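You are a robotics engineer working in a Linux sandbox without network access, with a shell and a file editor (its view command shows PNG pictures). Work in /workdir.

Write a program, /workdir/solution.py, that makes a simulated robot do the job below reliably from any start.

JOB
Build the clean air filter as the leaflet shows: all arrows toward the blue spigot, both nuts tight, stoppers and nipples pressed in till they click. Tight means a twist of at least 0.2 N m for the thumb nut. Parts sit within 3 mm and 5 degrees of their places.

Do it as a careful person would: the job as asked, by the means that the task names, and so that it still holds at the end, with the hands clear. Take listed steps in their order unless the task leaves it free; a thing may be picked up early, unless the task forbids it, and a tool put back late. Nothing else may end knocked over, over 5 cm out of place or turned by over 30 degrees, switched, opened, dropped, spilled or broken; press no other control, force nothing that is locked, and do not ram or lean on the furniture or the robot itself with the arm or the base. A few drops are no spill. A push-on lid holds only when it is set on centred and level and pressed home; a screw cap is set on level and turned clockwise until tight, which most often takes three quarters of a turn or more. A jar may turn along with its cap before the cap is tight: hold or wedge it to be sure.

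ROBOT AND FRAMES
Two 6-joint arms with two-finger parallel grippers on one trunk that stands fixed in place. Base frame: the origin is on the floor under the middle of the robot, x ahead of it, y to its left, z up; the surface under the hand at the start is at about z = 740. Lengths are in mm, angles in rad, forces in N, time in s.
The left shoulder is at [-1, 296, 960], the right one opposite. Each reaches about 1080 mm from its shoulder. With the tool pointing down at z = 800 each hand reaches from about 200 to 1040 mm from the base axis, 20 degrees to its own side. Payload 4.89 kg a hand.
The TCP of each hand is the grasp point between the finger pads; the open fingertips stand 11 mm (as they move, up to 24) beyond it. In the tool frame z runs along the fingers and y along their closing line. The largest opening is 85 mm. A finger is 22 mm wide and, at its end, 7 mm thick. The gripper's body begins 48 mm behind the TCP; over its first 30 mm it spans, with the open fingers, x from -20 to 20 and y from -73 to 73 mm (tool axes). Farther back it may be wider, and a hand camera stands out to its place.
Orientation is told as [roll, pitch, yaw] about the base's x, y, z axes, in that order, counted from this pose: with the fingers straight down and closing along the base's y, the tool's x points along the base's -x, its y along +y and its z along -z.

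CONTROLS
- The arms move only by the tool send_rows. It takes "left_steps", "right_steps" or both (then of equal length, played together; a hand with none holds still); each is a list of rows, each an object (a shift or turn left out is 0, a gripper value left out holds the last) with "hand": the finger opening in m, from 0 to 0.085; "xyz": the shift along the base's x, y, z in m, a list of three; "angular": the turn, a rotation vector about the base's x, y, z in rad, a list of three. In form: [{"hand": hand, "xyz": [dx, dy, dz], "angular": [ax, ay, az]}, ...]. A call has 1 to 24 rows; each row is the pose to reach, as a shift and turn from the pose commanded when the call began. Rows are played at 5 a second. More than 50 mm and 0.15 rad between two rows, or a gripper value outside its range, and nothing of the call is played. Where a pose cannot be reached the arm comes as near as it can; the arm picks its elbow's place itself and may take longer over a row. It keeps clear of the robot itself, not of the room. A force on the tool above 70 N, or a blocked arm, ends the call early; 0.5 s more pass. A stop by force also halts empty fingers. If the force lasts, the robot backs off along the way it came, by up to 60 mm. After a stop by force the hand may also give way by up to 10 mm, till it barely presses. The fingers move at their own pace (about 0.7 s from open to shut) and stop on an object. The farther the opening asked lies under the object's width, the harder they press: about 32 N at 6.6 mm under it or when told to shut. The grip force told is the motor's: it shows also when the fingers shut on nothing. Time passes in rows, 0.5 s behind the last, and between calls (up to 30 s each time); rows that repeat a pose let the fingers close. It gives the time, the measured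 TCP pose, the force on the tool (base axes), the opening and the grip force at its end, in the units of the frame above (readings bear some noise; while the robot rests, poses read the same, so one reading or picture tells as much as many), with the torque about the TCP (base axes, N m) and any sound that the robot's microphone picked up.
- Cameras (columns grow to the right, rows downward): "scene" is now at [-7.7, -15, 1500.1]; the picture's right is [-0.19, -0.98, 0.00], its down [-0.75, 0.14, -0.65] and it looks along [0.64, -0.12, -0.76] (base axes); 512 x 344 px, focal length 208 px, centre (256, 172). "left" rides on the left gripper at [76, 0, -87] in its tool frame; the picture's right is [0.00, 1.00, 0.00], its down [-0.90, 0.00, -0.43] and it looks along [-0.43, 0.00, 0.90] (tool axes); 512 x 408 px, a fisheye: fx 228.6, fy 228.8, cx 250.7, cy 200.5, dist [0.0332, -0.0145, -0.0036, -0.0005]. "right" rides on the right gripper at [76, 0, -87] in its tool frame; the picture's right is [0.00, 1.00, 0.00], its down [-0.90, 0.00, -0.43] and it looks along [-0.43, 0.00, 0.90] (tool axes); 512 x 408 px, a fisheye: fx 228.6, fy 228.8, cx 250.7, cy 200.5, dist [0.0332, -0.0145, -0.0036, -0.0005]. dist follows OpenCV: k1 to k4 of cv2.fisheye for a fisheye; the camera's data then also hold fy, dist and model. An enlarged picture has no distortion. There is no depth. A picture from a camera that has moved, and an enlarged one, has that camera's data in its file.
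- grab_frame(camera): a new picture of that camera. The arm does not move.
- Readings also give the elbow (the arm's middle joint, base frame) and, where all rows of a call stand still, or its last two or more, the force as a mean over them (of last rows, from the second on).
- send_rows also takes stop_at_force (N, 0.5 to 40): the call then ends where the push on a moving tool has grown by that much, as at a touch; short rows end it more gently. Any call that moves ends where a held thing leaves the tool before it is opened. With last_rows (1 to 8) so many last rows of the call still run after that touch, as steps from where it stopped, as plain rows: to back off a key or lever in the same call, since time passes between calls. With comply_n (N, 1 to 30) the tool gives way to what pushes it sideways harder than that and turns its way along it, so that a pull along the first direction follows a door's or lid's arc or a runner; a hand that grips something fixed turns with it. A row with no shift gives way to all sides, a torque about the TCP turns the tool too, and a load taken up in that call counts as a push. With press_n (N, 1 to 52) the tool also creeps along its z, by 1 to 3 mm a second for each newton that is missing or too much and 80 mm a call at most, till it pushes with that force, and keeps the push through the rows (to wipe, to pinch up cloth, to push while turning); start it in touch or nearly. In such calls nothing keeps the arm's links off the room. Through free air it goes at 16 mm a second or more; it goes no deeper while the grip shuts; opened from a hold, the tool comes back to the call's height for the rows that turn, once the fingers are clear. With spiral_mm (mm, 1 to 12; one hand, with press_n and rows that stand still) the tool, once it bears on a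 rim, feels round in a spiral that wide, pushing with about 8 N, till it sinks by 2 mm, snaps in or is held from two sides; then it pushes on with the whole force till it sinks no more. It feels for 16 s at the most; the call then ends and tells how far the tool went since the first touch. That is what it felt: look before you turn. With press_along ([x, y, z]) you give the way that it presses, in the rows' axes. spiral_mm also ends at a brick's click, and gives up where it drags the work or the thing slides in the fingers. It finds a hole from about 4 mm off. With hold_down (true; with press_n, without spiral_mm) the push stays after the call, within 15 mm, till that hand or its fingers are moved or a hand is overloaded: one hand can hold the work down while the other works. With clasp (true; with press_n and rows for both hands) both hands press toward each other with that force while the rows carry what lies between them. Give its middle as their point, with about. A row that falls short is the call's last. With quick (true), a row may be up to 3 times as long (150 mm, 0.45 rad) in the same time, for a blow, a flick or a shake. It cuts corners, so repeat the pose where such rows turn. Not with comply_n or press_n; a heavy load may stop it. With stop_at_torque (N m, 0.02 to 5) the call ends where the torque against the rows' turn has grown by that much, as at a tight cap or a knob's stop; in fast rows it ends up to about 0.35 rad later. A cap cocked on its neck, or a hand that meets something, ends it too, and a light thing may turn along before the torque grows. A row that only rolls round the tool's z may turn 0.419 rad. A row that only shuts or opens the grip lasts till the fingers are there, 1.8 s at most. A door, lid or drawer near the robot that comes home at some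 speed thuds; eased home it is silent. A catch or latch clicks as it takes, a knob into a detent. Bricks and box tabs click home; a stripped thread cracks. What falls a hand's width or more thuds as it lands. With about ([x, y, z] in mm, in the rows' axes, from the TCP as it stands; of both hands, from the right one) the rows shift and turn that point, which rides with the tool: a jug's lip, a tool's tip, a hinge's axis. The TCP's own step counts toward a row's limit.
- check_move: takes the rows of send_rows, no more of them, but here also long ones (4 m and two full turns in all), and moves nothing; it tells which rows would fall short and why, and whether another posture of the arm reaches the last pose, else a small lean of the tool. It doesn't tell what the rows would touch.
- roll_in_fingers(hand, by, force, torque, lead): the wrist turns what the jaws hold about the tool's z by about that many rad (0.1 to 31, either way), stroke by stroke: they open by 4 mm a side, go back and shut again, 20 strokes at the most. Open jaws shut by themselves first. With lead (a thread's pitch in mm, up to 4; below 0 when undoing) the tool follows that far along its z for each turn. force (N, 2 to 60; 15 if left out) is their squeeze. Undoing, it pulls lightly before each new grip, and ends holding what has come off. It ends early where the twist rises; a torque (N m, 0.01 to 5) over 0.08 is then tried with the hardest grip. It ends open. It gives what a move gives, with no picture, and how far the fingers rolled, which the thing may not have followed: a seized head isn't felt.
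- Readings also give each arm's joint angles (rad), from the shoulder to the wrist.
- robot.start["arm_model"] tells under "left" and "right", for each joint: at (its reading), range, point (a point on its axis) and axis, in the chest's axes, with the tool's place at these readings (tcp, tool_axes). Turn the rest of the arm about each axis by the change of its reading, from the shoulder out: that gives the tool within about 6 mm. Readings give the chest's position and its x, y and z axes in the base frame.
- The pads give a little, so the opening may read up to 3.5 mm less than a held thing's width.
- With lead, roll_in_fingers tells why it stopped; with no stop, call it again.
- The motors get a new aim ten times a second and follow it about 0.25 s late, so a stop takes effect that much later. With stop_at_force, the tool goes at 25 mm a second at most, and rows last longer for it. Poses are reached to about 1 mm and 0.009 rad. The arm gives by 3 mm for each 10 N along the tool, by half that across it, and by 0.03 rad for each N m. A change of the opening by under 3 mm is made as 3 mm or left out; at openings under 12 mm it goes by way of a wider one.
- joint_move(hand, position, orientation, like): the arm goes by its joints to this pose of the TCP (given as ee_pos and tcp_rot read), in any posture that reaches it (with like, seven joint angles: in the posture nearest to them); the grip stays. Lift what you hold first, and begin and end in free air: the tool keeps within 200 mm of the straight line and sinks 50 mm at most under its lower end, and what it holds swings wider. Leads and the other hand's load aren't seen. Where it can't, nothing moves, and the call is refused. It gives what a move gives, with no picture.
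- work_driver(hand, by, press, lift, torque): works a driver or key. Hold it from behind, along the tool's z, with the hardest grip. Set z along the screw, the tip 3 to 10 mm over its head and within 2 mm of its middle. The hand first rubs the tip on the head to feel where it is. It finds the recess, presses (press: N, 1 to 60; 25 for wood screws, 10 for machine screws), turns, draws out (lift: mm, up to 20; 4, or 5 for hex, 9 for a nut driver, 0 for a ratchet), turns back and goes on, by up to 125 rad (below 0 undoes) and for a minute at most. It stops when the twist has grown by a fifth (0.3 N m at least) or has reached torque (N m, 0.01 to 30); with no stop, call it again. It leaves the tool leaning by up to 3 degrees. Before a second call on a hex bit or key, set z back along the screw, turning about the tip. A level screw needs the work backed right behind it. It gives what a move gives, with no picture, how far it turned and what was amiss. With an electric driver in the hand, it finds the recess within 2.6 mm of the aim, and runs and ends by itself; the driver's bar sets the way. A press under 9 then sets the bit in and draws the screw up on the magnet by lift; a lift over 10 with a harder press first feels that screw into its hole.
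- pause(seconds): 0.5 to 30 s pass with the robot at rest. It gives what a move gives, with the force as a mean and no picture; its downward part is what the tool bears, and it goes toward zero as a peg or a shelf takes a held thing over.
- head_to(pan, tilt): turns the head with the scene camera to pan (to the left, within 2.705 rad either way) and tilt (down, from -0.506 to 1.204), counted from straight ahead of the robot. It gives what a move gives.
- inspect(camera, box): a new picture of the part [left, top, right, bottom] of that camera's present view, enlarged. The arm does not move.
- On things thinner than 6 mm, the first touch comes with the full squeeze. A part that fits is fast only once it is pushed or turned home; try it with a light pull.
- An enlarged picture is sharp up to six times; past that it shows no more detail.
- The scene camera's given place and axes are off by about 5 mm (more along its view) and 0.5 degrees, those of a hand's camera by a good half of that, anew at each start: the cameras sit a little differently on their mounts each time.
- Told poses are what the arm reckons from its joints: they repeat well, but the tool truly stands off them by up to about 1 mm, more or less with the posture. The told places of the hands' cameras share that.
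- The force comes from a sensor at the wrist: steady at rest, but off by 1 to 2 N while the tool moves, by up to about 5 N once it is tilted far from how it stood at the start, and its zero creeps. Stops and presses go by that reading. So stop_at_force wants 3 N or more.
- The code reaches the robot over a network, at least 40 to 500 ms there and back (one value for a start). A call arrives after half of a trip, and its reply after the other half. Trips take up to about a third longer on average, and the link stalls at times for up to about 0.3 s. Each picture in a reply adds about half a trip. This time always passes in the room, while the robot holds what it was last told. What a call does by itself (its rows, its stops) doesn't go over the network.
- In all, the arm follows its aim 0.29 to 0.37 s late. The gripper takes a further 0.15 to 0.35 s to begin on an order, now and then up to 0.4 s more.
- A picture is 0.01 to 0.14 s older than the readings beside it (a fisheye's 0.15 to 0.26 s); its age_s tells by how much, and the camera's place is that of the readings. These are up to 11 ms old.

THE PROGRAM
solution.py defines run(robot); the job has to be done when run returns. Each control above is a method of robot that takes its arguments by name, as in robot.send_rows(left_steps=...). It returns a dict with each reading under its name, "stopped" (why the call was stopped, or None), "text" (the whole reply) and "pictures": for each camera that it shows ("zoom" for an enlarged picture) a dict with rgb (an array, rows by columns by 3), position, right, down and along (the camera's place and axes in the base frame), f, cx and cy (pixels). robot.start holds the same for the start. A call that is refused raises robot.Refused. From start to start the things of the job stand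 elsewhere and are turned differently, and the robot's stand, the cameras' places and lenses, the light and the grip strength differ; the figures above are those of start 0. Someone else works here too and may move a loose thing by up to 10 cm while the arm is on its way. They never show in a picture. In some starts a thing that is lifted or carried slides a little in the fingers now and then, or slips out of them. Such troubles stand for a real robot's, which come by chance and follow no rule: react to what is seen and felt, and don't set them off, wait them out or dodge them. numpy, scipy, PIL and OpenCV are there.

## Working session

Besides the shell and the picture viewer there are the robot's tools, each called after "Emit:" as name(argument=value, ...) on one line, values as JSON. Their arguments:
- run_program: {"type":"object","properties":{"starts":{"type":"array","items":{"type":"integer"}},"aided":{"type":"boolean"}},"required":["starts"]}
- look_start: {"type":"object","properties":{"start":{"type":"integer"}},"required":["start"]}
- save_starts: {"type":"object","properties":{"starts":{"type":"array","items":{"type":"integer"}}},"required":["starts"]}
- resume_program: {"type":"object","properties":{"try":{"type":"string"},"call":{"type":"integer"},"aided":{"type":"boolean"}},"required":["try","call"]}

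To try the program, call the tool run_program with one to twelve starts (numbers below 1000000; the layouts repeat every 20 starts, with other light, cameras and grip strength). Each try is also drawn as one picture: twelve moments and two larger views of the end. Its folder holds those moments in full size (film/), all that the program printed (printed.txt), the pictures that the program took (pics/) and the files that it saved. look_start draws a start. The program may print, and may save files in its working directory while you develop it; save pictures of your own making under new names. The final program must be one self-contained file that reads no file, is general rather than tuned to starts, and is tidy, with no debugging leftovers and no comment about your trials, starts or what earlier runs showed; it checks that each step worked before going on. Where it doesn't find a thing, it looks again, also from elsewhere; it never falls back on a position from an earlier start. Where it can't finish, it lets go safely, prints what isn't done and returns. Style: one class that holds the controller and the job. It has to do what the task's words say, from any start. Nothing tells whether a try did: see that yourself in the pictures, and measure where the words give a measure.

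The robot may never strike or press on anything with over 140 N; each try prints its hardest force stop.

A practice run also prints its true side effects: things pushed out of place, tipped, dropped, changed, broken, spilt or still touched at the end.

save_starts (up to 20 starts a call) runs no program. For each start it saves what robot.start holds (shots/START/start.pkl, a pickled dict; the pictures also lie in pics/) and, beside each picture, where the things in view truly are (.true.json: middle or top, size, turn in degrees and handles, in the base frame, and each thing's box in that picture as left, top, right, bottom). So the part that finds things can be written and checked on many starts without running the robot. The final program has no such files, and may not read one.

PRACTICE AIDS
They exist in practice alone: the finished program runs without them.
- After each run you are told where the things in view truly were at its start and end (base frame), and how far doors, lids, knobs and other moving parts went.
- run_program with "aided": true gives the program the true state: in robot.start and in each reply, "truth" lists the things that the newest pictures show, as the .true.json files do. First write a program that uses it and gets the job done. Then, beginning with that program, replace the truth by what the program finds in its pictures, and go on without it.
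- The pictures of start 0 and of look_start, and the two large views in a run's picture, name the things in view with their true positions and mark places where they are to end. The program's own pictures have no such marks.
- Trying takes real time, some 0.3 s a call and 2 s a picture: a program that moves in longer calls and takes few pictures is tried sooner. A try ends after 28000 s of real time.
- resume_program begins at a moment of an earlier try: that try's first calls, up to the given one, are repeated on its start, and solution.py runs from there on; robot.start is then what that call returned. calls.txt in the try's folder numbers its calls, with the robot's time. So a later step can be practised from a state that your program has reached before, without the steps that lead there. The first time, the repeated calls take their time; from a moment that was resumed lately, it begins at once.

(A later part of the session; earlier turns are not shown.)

```bash
cd /workdir && ls && wc -l src/*.py && cat build.sh && head -5 main.py && cat src/50_control.py
```

```text
base.py
build.sh
cmp.py
dbg.py
dev.py
exp.py
g.py
kin.py
lay.py
main.py
main_cover.py
main_drop.py
main_plain.py
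main_std.py
meas.py
mos.py
pics
room.py
room2.py
runs
sheet.py
shots
solution.py
src
src_018
start0
stats.py
t1.py
t10.py
t11.py
t12.py
t13.py
t14.py
t15.py
t16.py
t17.py
t18.py
t19.py
t2.py
t20.py
t21.py
t22.py
t23.py
t24.py
t25.py
t26.py
t27.py
t28.py
t29.py
t3.py
t30.py
t31.py
t32.py
t33.py
t34.py
t35.py
t36.py
t37.py
t38.py
t39.py
t4.py
t40.py
t41.py
t42.py
t43.py
t5.py
t6.py
t7.py
t8.py
t9.py
tv.py
v
  123 src/10_geom.py
  187 src/20_models.py
  146 src/25_arm.py
  198 src/30_vision.py
  341 src/40_find.py
  193 src/45_grasps.py
  249 src/50_control.py
  396 src/60_job.py
    4 src/90_run.py
 1837 total
#!/bin/sh
# no argument: development build with logging; "final": the plain program
cd /workdir
if [ "$1" = final ]; then cat src/*.py | grep -v 'self\.note' > solution.py; else cat src/[1-8]*.py dbg.py main.py > solution.py; fi
python -c "import ast;ast.parse(open('solution.py').read())"; wc -l solution.py
DROP={'stopper':(0.2,1),'nipple':(0.3,1),'nut':(0.4,1),'cartridge':(0.25,2)}
def run(robot):
    b=Dbg(robot); b.drop=dict(DROP); b.rng=np.random.default_rng(int(robot.start['pictures']['left']['rgb'][200:210,250].sum()))
    try: b.build()
    except Exception: b.p(_tb.format_exc()); print(_tb.format_exc()[-400:])


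class FilterBuilder:
    """Drives the robot and builds the filter. A step that goes wrong raises RuntimeError."""

    def __init__(self, robot):
        self.robot = robot
        self.state = robot.start
        self.mount = {hand: np.eye(4) for hand in SIDE}
        self.ground = {hand: np.zeros(3) for hand in SIDE}
        self.active = "left"
        self.fixtures = {}
        self.loose = []
        self.fitted = []
        self.held = None
        self.lost_at = None
        self.refuted = []
        self.failed_grasps = []

    # ------------------------------------------------------------ what is where

    def things(self, without=None):
        return [thing for thing in (*self.fixtures.values(), *self.loose, *self.fitted) if thing is not without]

    def obstacles(self, without=None):
        return boxes_of(self.things(without))

    def room(self):
        """What a travelling arm keeps clear of: the walls, the leaflet and a layer over everything on the table."""
        table, leaflet = self.fixtures["table"], self.fixtures["leaflet"]
        return boxes_of([table, leaflet]) + placed_boxes(table.pose, [(-350, 350, -500, 500, 0, CRUISE_Z - TABLE_Z - 14)])

    def scene_for(self, part):
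        """What the planning of a transfer needs to know."""
        boxes = self.obstacles(part)
        spots = free_spots(self.fixtures["table"].pose, boxes, part.pose[:3, 3])
        return Thing(boxes=boxes, room=self.room(), spots=spots, active=self.active, failed=self.failed_grasps)

    def seat_of(self, step):
        return self.fixtures["housing"].pose @ step.seat

    def filter_top(self):
        """The cover once it is on, and else the housing."""
        return next((part for part in self.fitted if part.kind == "cover"), self.fixtures["housing"])

    def move_filter(self, pose_of_top):
        change = pose_of_top @ inv(self.filter_top().pose)
        for thing in (self.fixtures["housing"], *self.fitted):
            thing.pose = change @ thing.pose

    def wanted(self):
        return STEPS[len(self.fitted):]

    def named_parts(self):
        """Pairs the steps still to do with the parts that look most like theirs, or with None."""
        steps, parts = self.wanted(), self.loose + [self.held.part] if self.held else self.loose
        costs = np.array([[unlikeness(part.look, step) - 0.2 * part.score if part.kind == step.kind else 9.0
                           for part in parts] + [0.35] * len(steps) for step in steps])
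        return [(steps[i], parts[j] if j < len(parts) else None) for i, j in zip(*linear_sum_assignment(costs))]

    def parts_for(self, step):
        return [part for named, part in self.named_parts() if named.name == step.name and part]

    def missing(self):
        return list({step.name: step for step, part in self.named_parts() if part is None}.values())

    def forget(self, part):
        self.loose = [other for other in self.loose if other is not part]

    def lose(self, part, why):
        """Notes that a part is not where it was thought to be, and ends the attempt."""
        self.forget(part)
        self.lost_at = middle_of(part)
        raise RuntimeError(why)

    # ------------------------------------------------------------ moving

    def call(self, control, **arguments):
        """Uses one of the robot's controls and keeps its readings. Returns why it stopped, or None."""
        self.state = getattr(self.robot, control)(**arguments)
        return self.state["stopped"]

    def tool(self, hand):
        pose = shift(*self.state[f"{hand}_ee_pos"])
        pose[:3, :3] = Rotation.from_euler("xyz", self.state[f"{hand}_tcp_rot"]).as_matrix()
        return pose @ TOOL_DOWN

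    def opening(self, hand):
        return self.state[f"{hand}_width"]

    def load(self, hand):
        """Points on the part that the hand holds, in the tool's frame."""
        return apply(self.held.grip, part_points(self.held.part.kind)) if self.held and self.held.hand == hand else None

    def play(self, hand, poses, opening=None, **options):
        """Sends the poses as rows. Returns why the robot stopped, or None."""
        grip = {} if opening is None else {"hand": opening / 1000}
        base = self.tool(hand)
        for first in range(0, len(poses), 24):
            batch = poses[first:first + 24]
            rows = [{"xyz": ((pose - base)[:3, 3] / 1000).tolist(), "angular": rotvec_between(base, pose).tolist(), **grip}
                    for pose in batch]
            if self.call("send_rows", **{f"{hand}_steps": rows}, **options):
                break
            base = batch[-1]
        return self.state["stopped"]

    def glide(self, hand, goal, step=45.0, **options):
        return self.play(hand, [*sweep(hand, self.tool(hand), goal, step), goal], **options)

    def settle(self, hand, goal, opening=None):
        """Goes straight to a pose nearby and corrects what the arm leaves over."""
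        for _ in range(3):
            if stopped := self.glide(hand, goal, opening=opening):
                raise RuntimeError(stopped)
            if distance(self.tool(hand), goal) < 0.6:
                return

    def align_over(self, hand, goal, opening=None):
        self.settle(hand, shift(z=self.tool(hand)[2, 3] - goal[2, 3]) @ goal, opening)

    def lower(self, hand, goal, force, beyond):
        """Goes straight down to a little beyond the goal, or until a touch. Returns the height left."""
        height = distance(self.tool(hand), goal)
        heights = [*np.linspace(height, 4, int(height / 20) + 2)[1:-1], *np.arange(min(height, 4), -beyond, -2), -beyond]
        stopped = self.play(hand, [shift(z=z) @ goal for z in heights], stop_at_force=force)
        if stopped and "as was asked" not in stopped:
            raise RuntimeError(stopped)
        return self.tool(hand)[2, 3] - goal[2, 3]

    def rise(self, hand, height):
        self.glide(hand, shift(z=height) @ self.tool(hand), 25)

    def grip(self, hand, opening):
        self.call("send_rows", **{f"{hand}_steps": [{"hand": min(opening, 85) / 1000}]})
        return self.opening(hand)

    def draw_in(self, hand):
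        """Lifts the hand above everything and takes it a stretch toward the middle of its reach."""
        top = raised(self.tool(hand), CRUISE_Z, self.opening(hand), self.load(hand))
        self.glide(hand, top)
        self.glide(hand, shift(*90 * unit(HUB[hand] - top[:3, 3])) @ top)

    def move(self, hand, goal, opening=None):
        """Goes straight up, across the table and straight down to the goal."""
        for _ in range(3):
            start, load, widest = self.tool(hand), self.load(hand), max(opening or 0, self.opening(hand))
            across = crossing(hand, start, goal, widest, self.room(), load)
            if across is None:
                self.draw_in(hand)
                continue
            if load is not None and not self.missing():
                across = lowered(hand, across, widest, self.obstacles(), load, (start, goal))
            stops = [start, across[0], *across, across[-1], goal, goal]
            if stopped := self.play(hand, [row for a, b in zip(stops, stops[1:]) for row in sweep(hand, a, b)], opening):
                raise RuntimeError(stopped)
            if distance(self.tool(hand), goal) < 3 and degrees_between(self.tool(hand), goal) < 2:
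                return
        raise RuntimeError(f"the {hand} arm does not get there")

    def travel(self, hand, goal, opening=None):
        """Moves one hand to the goal, with the other one out of its way."""
        if distance(self.tool(OTHER[hand]), PARK[OTHER[hand]]) > 20:
            self.move(OTHER[hand], PARK[OTHER[hand]])
        self.active = hand
        self.move(hand, goal, opening)

    # ------------------------------------------------------------ looking

    def snap(self, hand, point=None, radius=None):
        """A picture from the hand's camera: all that it sees, or enlarged around a point."""
        tool = self.tool(hand)
        if point is None:
            shot = self.robot.grab_frame(camera=hand)["pictures"][hand]
        else:
            lens = picture_of(self.robot.start["pictures"][hand])
            lens.pose = tool @ CAMERA @ self.mount[hand]
            half = np.clip(lens.focal[0] * np.arctan(radius / np.linalg.norm(lens.pose[:3, 3] - point)), 30, 200)
            middle = np.clip(project(lens, point), half, np.array(lens.rgb.shape[1::-1]) - half)
            box = [round(value) for value in (*(middle - half), *(middle + half))]
            shot = self.robot.inspect(camera=hand, box=box)["pictures"]["zoom"]
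        pic = picture_of(shot, self.mount[hand], tool, self.opening(hand))
        pic.ground = self.ground[hand]
        return pic

    def snap_part(self, hand, kind, pose, radius=45):
        return self.snap(hand) if kind == "cover" else self.snap(hand, apply(pose, MIDDLES[kind]), radius)

    def go_view(self, point, range_, hands=tuple(SIDE), yaws=range(-135, 181, 45), leans=(0, 15, 30)):
        """Brings a camera to where it looks at the point from that far. Returns its hand, or None."""
        boxes, options = self.obstacles() + self.room(), []
        leaflet = boxes_of([self.fixtures["leaflet"]])
        for hand in hands:
            views = list(product(yaws, leans))
            poses = np.array([raised(shift(*point) @ turn(Z, yaw) @ turn(Y, -lean) @ shift(76 - 0.09 * range_, 0, range_ - 87)
                                     @ TOOL_DOWN, CRUISE_Z + 5, 85) for yaw, lean in views])
            rolls = posture(hand, np.array([self.tool(hand), *poses]))[1]
            for pose, (_, lean), roll, gap in zip(poses, views, rolls[1:], clearances(hand, poses, 85, boxes)):
                if gap > 15 and not hidden(np.asarray(point, float), (pose @ CAMERA)[:3, 3], leaflet):
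                    cost = abs(lean - leans[0]) + 4 * abs(roll - rolls[0]) + 10 * (hand != self.active)
                    options.append((cost, hand, pose))
        for _, hand, pose in sorted(options, key=lambda option: option[0]):
            if crossing(hand, self.tool(hand), pose, 85, self.room()) is not None:
                self.travel(hand, pose, 85)
                return hand
        return None

    def views_around(self, point, range_, radius):
        """Enlarged pictures of a point: one from above, and then slanting ones from three sides."""
        sides = [(range(-135, 181, 45), (0, 15, 30))] + [((yaw, yaw - 30, yaw + 30), (30, 15)) for yaw in (-120, 0, 120)]
        return [self.snap(hand, point, radius) for yaws, leans in sides
                if (hand := self.go_view(point, range_, yaws=yaws, leans=leans))]

    def find_room(self):
        """Finds the table, the leaflet, the housing and the block from high above. Tells whether it did."""
        pics = [self.snap(hand) for hand in SIDE]
        for ahead, pitch in ((440, 15), (540, 10), (400, 25)):
            for hand, y in (("left", 200), ("right", -290)):
                self.glide(hand, shift(ahead, y, 1200) @ turn(Y, -pitch) @ TOOL_DOWN, opening=85)
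            pics += [self.snap(hand) for hand in SIDE]
            if found := find_fixtures(pics):
                self.fixtures = {kind: Thing(kind=kind, pose=pose) for kind, pose in found.items()}
                return True
        return False

    def calibrate(self, hand):
        """Measures how the hand's camera sits and sees, from views of the housing and the block. Tells whether it could."""
        marks = [self.fixtures["housing"], self.fixtures["block"]]
        point = (marks[0].pose[:3, 3] + marks[1].pose[:3, 3]) / 2 + 50 * SIDE[hand] * Y
        views = [((-135, -90), 15, 250), ((0,), 30, 270), ((0,), 0, 190), ((90,), 15, 230), ((135, 160), 0, 270)]
        pics = [self.snap(hand) for yaws, lean, range_ in views
                if self.go_view(point, range_, [hand], np.multiply(yaws, SIDE[hand]), [lean])]
        error, poses, score = fit_mount(pics, [EDGES[mark.kind] for mark in marks], [mark.pose for mark in marks])
        self.note("calibrate", hand, score, error, np.eye(4))
        if score > 0.55:
            self.mount[hand] = self.mount[hand] @ error
            marks[0].pose, marks[1].pose = poses
            standing = boxes_of([*marks, self.fixtures["leaflet"]])
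            self.ground[hand] = np.nanmedian([table_colour(pic, self.fixtures["table"].pose, standing) for pic in pics], 0)
        return score > 0.55

    def get_bearings(self):
        for _ in range(3):
            if self.find_room() and all(self.calibrate(hand) for hand in SIDE):
                return
            if self.fixtures:
                self.travel("left", PARK["left"])
        raise RuntimeError("the table, the leaflet or the housing was not found")
```

```bash
cd /workdir && cat src/60_job.py src/90_run.py
```

```text
    def relocate(self, kind, point, z):
        """Looks around a point for the housing or the cover, lying level at z. Returns its pose, or None."""
        hand = self.go_view(np.array([*point[:2], TABLE_Z]), 330)
        if hand is None:
            return None
        pics = [self.snap(hand)]
        pose, score = locate(pics, EDGES[kind], point, 330, z, 1.5, np.arange(0, 360, 1.5))
        self.note("relocate", kind, score, pose, pose)
        return red_to_blue(pics, kind, pose) if score > 0.5 else None

    def search_points(self, near):
        """Places on the table to look at, the nearest first, and then again from between them."""
        table = self.fixtures["table"].pose
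        for xs, ys in (((-230, 0), (-360, -120, 120, 360)), ((200,), (-360, 360)), ((-280, -115, 90), range(-420, 421, 210))):
            points = list(apply(table, [(x, y, 0) for x, y in product(xs, ys)]))
            while points:
                near = points.pop(np.argmin([np.linalg.norm(point - near) for point in points]))
                yield near

    def on_table(self, point):
        return (np.abs(apply(inv(self.fixtures["table"].pose), point)[:2]) < (352, 502)).all()

    def observe(self, point):
        """Looks down on a part of the table: notes the small parts that rest there as usual, and those that have gone."""
        if hand := self.go_view(point, 380):
            pic = self.snap(hand, point, 180)
            for part in self.loose:
                if part.kind != "cover" and has_gone(pic, part, self.obstacles(part)):
                    self.forget(part)
            large = [thing for thing in self.things() if thing.kind in LARGE]
            seen = [part for part in find_parts(pic, point, 220, boxes_of(large)) if self.on_table(middle_of(part))]
            self.loose = distinct(self.loose + [part for part in seen if not overlaps(part, self.refuted)])

    def examine(self, part):
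        """The part as close views from all sides show it, or None if they do not bear it out."""
        pics = self.views_around(middle_of(part), 190, 58)
        found = identify(pics, part, self.things(part)) if pics else None
        self.note("examine", part.kind, found.score if found else 0, found.pose if found else part.pose, part.pose)
        return found if found and (found.score > 0.67 or part.kind == "cartridge") else None

    def look_for_fallen(self, point):
        """Looks around a point from several sides for the missing parts, in any attitude."""
        pics = self.views_around(point + 30 * Z, 300, 130)
        for step in self.missing() if len(pics) > 1 else ():
            if step.kind == "cover":
                self.loose += filter(None, [find_leaning_cover(pics, point)])
                continue
            for guess in find_fallen(pics, step, point, self.things()):
                self.note("fallen", guess.kind, guess.score, guess.pose, np.eye(4))
                if self.missing() and self.on_table(middle_of(guess)) and not overlaps(guess, self.loose):
                    self.loose += filter(None, [self.examine(guess)])

    def look_for_cover(self, near):
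        """Looks all over the table for the cover, if it is missing."""
        front = apply(self.fixtures["table"].pose, [(-240, y, 0) for y in (0, -200, 200)])
        for point in (*front, *self.search_points(near)):
            if any(step.kind == "cover" for step in self.missing()):
                pose = self.relocate("cover", point, TABLE_Z + 8)
                self.loose += [] if pose is None else [cover_at(pose)]

    def survey(self, step):
        """Looks for the parts that are not accounted for: first where one was lost, and then all over the table."""
        lost_at, self.lost_at = self.lost_at, None
        near = np.array([*(apply(self.fixtures["table"].pose, (-240, 0, 0)) if lost_at is None else lost_at)[:2], TABLE_Z])
        nearby = [] if lost_at is None else [self.observe, self.look_for_fallen][step.kind == "cover":]
        searches = [(search, near) for search in (*nearby, self.look_for_cover)]
        for search, point in searches + [(self.observe, point) for point in self.search_points(near)]:
            if self.missing():
                search(point)
        for point in sorted(self.search_points(near), key=lambda point: np.linalg.norm(point - near)):
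            if not self.parts_for(step):
                self.look_for_fallen(point)

    def confirm(self, hand, part):
        """Takes a close look at a loose part, and corrects its pose and its look."""
        kind, boxes = part.kind, self.obstacles(part)
        pic = self.snap_part(hand, kind, part.pose)
        edges = EDGES[kind] if part.pose[2, 2] > 0.9 else OUTLINES[kind]
        guesses = [part.pose, part.pose @ OVERTURNED[kind]] if kind in PROFILES else [part.pose]
        fits = [track([pic], edges, guess, (9, 9, 0, 0, 0, 12), boxes=boxes) for guess in guesses]
        pose, score = fits[-1] if fits[-1][1] > fits[0][1] + 0.09 else fits[0]
        pose = right_way_round([pic], pose, boxes) if kind == "cartridge" else pose
        look, fill = (part.look, 1.0) if kind == "cover" else look_of(pic, kind, pose)
        self.note("confirm", f"{kind} fill {fill:.2f} {look}", score, pose, part.pose)
        if score < 0.45 or (fill < 0.35 and score < 0.7):
            self.refuted.append(part)
            self.lose(part, "it is no longer where it was")
        part.pose, part.score = pose, max(part.score, score)
        part.look = part.look if kind == "nut" else look  # brass may glare white

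    def measure_seat(self, hand, step):
        """Corrects the filter's pose from a picture of the housing, or of the cover on it. Tells whether it is there."""
        mark = self.filter_top()
        pic = self.snap(hand, self.seat_of(step)[:3, 3], 90) if mark.kind == "cover" else self.snap(hand)
        opaque = [part for part in self.fitted if part.kind in PROFILES]
        if self.held and step.kind != "cover":
            opaque.append(Thing(kind=step.kind, pose=self.tool(hand) @ self.held.grip))
        pose, score = track([pic], EDGES[mark.kind], mark.pose, (6, 6, 0, 0, 0, 1), boxes=boxes_of(opaque))
        self.note("seat", mark.kind, score, pose, mark.pose)
        if score > 0.45:
            self.move_filter(pose)
        return score > 0.45

    def measure_grip(self):
        """Corrects the pose of the held part in the hand. Tells whether it is seen there."""
        hand, kind = self.held.hand, self.held.part.kind
        tool = self.tool(hand)
        pose, sight = tool @ self.held.grip, (tool @ turn(Y, -35))[:3, :3]
        pic = self.snap_part(hand, kind, pose, 45 if kind == "cartridge" else 40)
        limits = (6, 4.5, 1.5, 4, 12, 4) if kind in PLUGS else (10, 1.5, 12, 2, 16, 2)
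        found, score = track([pic], EDGES[kind], pose, limits, sight)
        self.note("grip", kind, score, inv(tool) @ found, self.held.grip)
        if score > 0.5:
            self.held.grip = inv(tool) @ found
        return score > 0.5

    def seen_on_seat(self, hand, step, heights=(0,)):
        """The pose of the step's part if the hand's camera shows it at one of these heights over its seat, or None."""
        kind, seat = step.kind, self.seat_of(step) @ shift(z=0.7 * (step.kind in PLUGS))
        pic = self.snap_part(hand, kind, seat)
        boxes = boxes_of([self.fixtures["housing"]]) if kind == "cartridge" else ()
        pose, score = max((fit([pic], EDGES[kind], shift(z=z) @ seat, (1.5, 1.5, 0.3, 0, 0, 0.5), boxes=boxes) for z in heights),
                          key=lambda f: f[1])
        look, fill = (step.look, 1.0) if kind == "cover" else look_of(pic, kind, pose)
        self.note("seated", f"{kind} fill {fill:.2f} unl {unlikeness(look, step):.2f}", score, pose, seat)
        centred, alike = np.linalg.norm((pose - seat)[:2, 3]) < 3.5, unlikeness(look, step) < 0.5
        return pose if score > 0.54 and centred and alike and (fill > 0.2 or kind == "nipple") else None

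    def check_seated(self, hand, step):
        if self.seen_on_seat(hand, step) is None:
            self.lost_at = self.seat_of(step)[:3, 3]
            raise RuntimeError("it is not seen in its place")

    # ------------------------------------------------------------ handling

    def plan(self, part, step):
        plan = plan_for(part.kind, part.pose, self.seat_of(step), self.scene_for(part))
        if plan is None:
            self.lose(part, "no way to take it was found")
        return plan

    def approach(self, part, step):
        """Brings a hand over a loose part, as it really lies. Returns the plan for taking it."""
        for _ in range(4):
            plan, planned = self.plan(part, step), part.pose
            self.travel(plan.hand, hover_over(part.pose @ plan.grasp.pose, plan.grasp.opening), max(plan.grasp.opening, 50))
            self.confirm(plan.hand, part)
            if all(part is not other for other in self.parts_for(step)):
                raise RuntimeError("another part was taken for it")
            if distance(planned, part.pose) < 4 and degrees_between(planned, part.pose) < 12:
                return plan
        return self.lose(part, "it does not lie still")

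    def take(self, part, hand, grasp):
        """Closes the hand that hovers over a part on it."""
        goal = part.pose @ grasp.pose
        self.align_over(hand, goal, grasp.opening)
        if self.lower(hand, goal, 6, beyond=0) > 2.5:
            self.lose(part, "the fingers met something on their way down")
        width = self.grip(hand, 0)
        self.note("grasp", part.kind, width, self.tool(hand), goal)
        if abs(width - grasp.width) > 5:
            self.grip(hand, grasp.opening)
            self.lose(part, "the fingers did not close on it")
        self.forget(part)
        self.held = Thing(hand=hand, part=part, grip=inv(self.tool(hand)) @ part.pose, width=width)

    def lift(self):
        """Lifts the part just grasped, unless something holds it back."""
        hand, part = self.held.hand, self.held.part
        top = shift(z=30) @ self.tool(hand)
        if all(self.glide(hand, top, 10, stop_at_force=12 if part.kind == "cover" else 6) for _ in range(3)):
            self.let_go(14)
            self.lose(part, "it is stuck")
        self.check_hold()

    def still_holds(self):
        """Whether the fingers still have their part; if not, notes where it was lost."""
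        if self.held and self.opening(self.held.hand) < self.held.width - 6:
            self.held, self.lost_at = None, self.tool(self.held.hand)[:3, 3]
        return self.held is not None

    def check_hold(self):
        if not self.still_holds():
            raise RuntimeError("it slipped out of the fingers")

    def let_go(self, gap):
        hand, self.held = self.held.hand, None
        self.grip(hand, self.opening(hand) + gap)

    def set_down(self, target):
        """Puts the held part on the table."""
        held, hand = self.held, self.held.hand
        self.travel(hand, shift(z=35) @ target @ inv(held.grip))
        self.check_hold()
        self.measure_grip()
        goal = target @ inv(held.grip)
        self.align_over(hand, goal)
        self.lower(hand, goal, 4, beyond=4)
        self.let_go(14)
        self.rise(hand, 60)
        held.part.pose = target
        self.loose.append(held.part)

    def put_aside(self):
        """Puts the held part on a free place, so that it can be taken anew."""
        held, kind, tool = self.held, self.held.part.kind, self.tool(self.held.hand)
        pick = Thing(hand=held.hand, grasp=Thing(pose=inv(held.grip), width=held.width), tool=tool, cost=0, tightness=0)
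        rests = [RESTS[kind], *HALFWAY_RESTS[kind], *HEADSTANDS[kind]] if kind in RESTS else []
        plan = best_relay(kind, [pick], rests, self.scene_for(held.part), lambda laid: True)
        self.set_down(plan.target if plan else held.part.pose)

    def free_hand(self):
        """Gets rid of what the hand holds: on a free place if there is a way to one, and else on what lies below."""
        hand = self.active
        for _ in range(3):
            self.rise(hand, 30)
            if not self.still_holds():
                return
            with suppress(RuntimeError, self.robot.Refused):
                self.put_aside()
        if self.still_holds():
            self.lower(hand, moved_to(self.tool(hand), [*self.tool(hand)[:2, 3], TABLE_Z]), 4, beyond=0)
            self.let_go(14)
            self.lost_at = self.tool(hand)[:3, 3]
            self.rise(hand, 60)

    def insert(self, step, target):
        """Brings the held part down onto its seat; where it does not go in, it is measured anew and tried a little aside."""
        held, hand, housing = self.held, self.held.hand, self.fixtures["housing"]
        seat = inv(housing.pose) @ target
        for attempt, (x, y) in enumerate([(0, 0), (0, 0), (1, 0), (-1, 0), (0, 1), (0, -1)]):
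            self.travel(hand, lookout(step.kind, housing.pose @ seat, held.grip, held.width))
            self.check_hold()
            if not self.measure_seat(hand, step):
                raise RuntimeError("the housing is not where it was")
            if not self.measure_grip():
                raise RuntimeError("it is not seen between the fingers")
            goal = housing.pose @ shift(x, y, STANDOFF[step.kind]) @ seat @ inv(held.grip)
            if step.kind == "nut" and degrees_between(goal, upright(goal)) < 4:
                goal = upright(goal)
            if release_cost(hand, step.kind, shift(z=3.5) @ goal, held.width - 2, self.obstacles(), True) == np.inf:
                raise RuntimeError("it has slid too far in the fingers")
            self.glide(hand, shift(z=self.tool(hand)[2, 3] - goal[2, 3]) @ goal)
            self.settle(hand, shift(z=ENTRY[step.kind] + 7) @ goal)
            left = self.lower(hand, goal, 7, beyond=4)
            self.note("insert", step.kind, left, self.tool(hand), goal)
            if step.kind in PLUGS and 2 < left < 4.5:
                left = self.lower(hand, goal, 12, beyond=3)
                self.note("insert", "again", left, self.tool(hand), goal)
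            if step.kind in PLUGS and left > 2 and attempt:
                self.play(hand, [self.tool(hand)] * 3, press_n=9, spiral_mm=3, press_along=[0, 0, -1])
                left = self.tool(hand)[2, 3] - goal[2, 3]
                self.note("insert", "spiral", left, self.tool(hand), goal)
            self.check_hold()
            if left < (2 if step.kind in PLUGS else 2.5):
                return
        raise RuntimeError("it would not go in")

    def tighten(self, step):
        """Screws down the nut that the hand holds on its stud; one that binds at once is taken off again."""
        held, hand = self.held, self.held.hand
        home = (self.seat_of(step) @ inv(held.grip))[2, 3]
        self.play(hand, [self.tool(hand)] * 3, press_n=8)
        self.held, self.lost_at = None, self.seat_of(step)[:3, 3]
        for _ in range(6):
            self.call("roll_in_fingers", hand=hand, by=31, lead=1.25, torque=0.33)
            height, tight = self.tool(hand)[2, 3] - home, "rose to the torque" in self.state["text"]
            self.note("roll", "nut", height, self.tool(hand), self.tool(hand))
            if tight and height < 5:
                return
            if tight:
                self.call("roll_in_fingers", hand=hand, by=-31, lead=-1.25)
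                self.held = held if abs(self.opening(hand) - held.width) < 3 else None
                break
            if height < -1:
                self.rise(hand, -height)
        raise RuntimeError("it did not get tight")

    def best_visit(self, pose, opening):
        """The hand and the turn about the upright with which it is best to come down to a tool pose."""
        boxes = self.obstacles()
        return min(product(SIDE, (pose @ turn(Z, a) for a in range(0, 360, 30))),
                   key=lambda visit: visit_cost(*visit, opening, boxes) + 3 * (visit[0] != self.active))

    def regain(self, step, pose):
        """Takes hold of a nut that is on its stud already."""
        hand, goal = self.best_visit(pose @ NUT_GRASP.pose, NUT_GRASP.opening)
        self.travel(hand, shift(z=40) @ goal, NUT_GRASP.opening)
        self.take(Thing(kind="nut", pose=goal @ inv(NUT_GRASP.pose), look=step.look, score=1.0), hand, NUT_GRASP)

    def press_home(self, step):
        """Presses a plug that stands in its hole with the closed fingertips, till it clicks."""
        hand, goal = self.best_visit(self.seat_of(step) @ shift(z=PROFILES[step.kind][-1][0] + fingertip(0)) @ TOOL_DOWN, 0)
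        self.travel(hand, shift(z=40) @ goal, 0)
        self.check_seated(hand, step)
        for force in (28, 38):
            self.settle(hand, shift(z=8) @ goal)
            stopped = self.play(hand, [shift(z=z) @ goal for z in np.arange(6, -16, -1.5)], stop_at_force=force)
            clicked, height = "snap" in self.state["text"], self.tool(hand)[2, 3] - goal[2, 3]
            self.note("press", step.kind, clicked, self.tool(hand), goal)
            self.rise(hand, 20)
            if clicked:
                return
        if not stopped or abs(height) > 1:
            raise RuntimeError("it did not click")

    def place(self, step, failures):
        """Fetches the step's part. Tells whether it is on its seat now, or has only been moved to a better place."""
        if self.lost_at is not None or not self.parts_for(step):
            self.survey(step)
        parts = sorted(self.parts_for(step), key=lambda part: distance(part.pose, self.seat_of(step)))
        if not parts:
            trouble, self.refuted = RuntimeError if self.refuted else LookupError, []
            raise trouble(f"the {step.name} was not found")
        part = parts[failures // 2 % len(parts)]
        if (failures or part.score < 0.6) and part.kind != "cover" and (found := self.examine(part)):
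            vars(part).update(vars(found))
        plan = self.approach(part, step)
        self.failed_grasps.append(part.pose @ plan.grasp.pose)
        self.take(part, plan.hand, plan.grasp)
        self.lift()
        self.failed_grasps.pop()
        if plan.seated:
            self.insert(step, plan.target)
        else:
            self.set_down(plan.target)
        return plan.seated

    def fasten(self, step):
        """Tightens, presses or just lets go of the part on its seat, and checks the result."""
        hand = self.active
        if self.held:
            if step.kind == "nut":
                self.tighten(step)
            else:
                self.let_go(7)
            self.rise(hand, 45)
        if step.kind in PLUGS:
            self.press_home(step)
        else:
            self.check_seated(hand, step)

    def recover(self, step, hopeful):
        """After a failed attempt, frees the hand and looks at the filter. Tells whether the part can be fastened."""
        self.free_hand()
        hand = self.go_view(self.seat_of(step)[:3, 3], 200)
        if not (hand and self.measure_seat(hand, step)):
            top = self.filter_top()
            if (pose := self.relocate(top.kind, top.pose[:3, 3], top.pose[2, 3])) is not None:
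                self.move_filter(pose)
        elif hopeful and any(missed.name == step.name for missed in self.missing()):
            pose = self.seen_on_seat(hand, step, (0, 3, 6, 9) if step.kind == "nut" else (0,))
            if pose is not None and step.kind == "nut":
                self.regain(step, pose)
            return pose is not None
        return False

    def do_step(self, step):
        """Works on a step till it is done, looking anew after each attempt that went wrong."""
        failures, troubled = 0, False
        for _ in range(14):
            try:
                if (troubled and self.recover(step, failures % 5 > 0)) or self.place(step, failures):
                    self.fasten(step)
                    self.fitted.append(Thing(kind=step.kind, pose=self.seat_of(step)))
                    self.lost_at, self.refuted = None, []
                    return
                troubled = False
            except (RuntimeError, self.robot.Refused) as trouble:
                print(f"{step.name}: {trouble}")
                self.note_trouble(step, trouble)
                failures, troubled = failures + 1, True
        raise RuntimeError(f"gave up on the {step.name}")

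    def withdraw(self):
        """Puts down what is still held and takes both hands away."""
        for hand in (self.active, OTHER[self.active]):
            try:
                if self.held:
                    self.free_hand()
                self.move(hand, PARK[hand], 85)
            except (RuntimeError, self.robot.Refused) as trouble:
                print(trouble)
                self.rise(hand, 60)

    def build(self):
        try:
            self.get_bearings()
            for step in STEPS:
                self.do_step(step)
        except (RuntimeError, LookupError, self.robot.Refused) as trouble:
            print(trouble)
        if self.fixtures:
            self.withdraw()
        print("Not done: " + ", ".join(step.name for step in self.wanted()) if self.wanted() else "The filter is built.")


def run(robot):
    FilterBuilder(robot).build()
```

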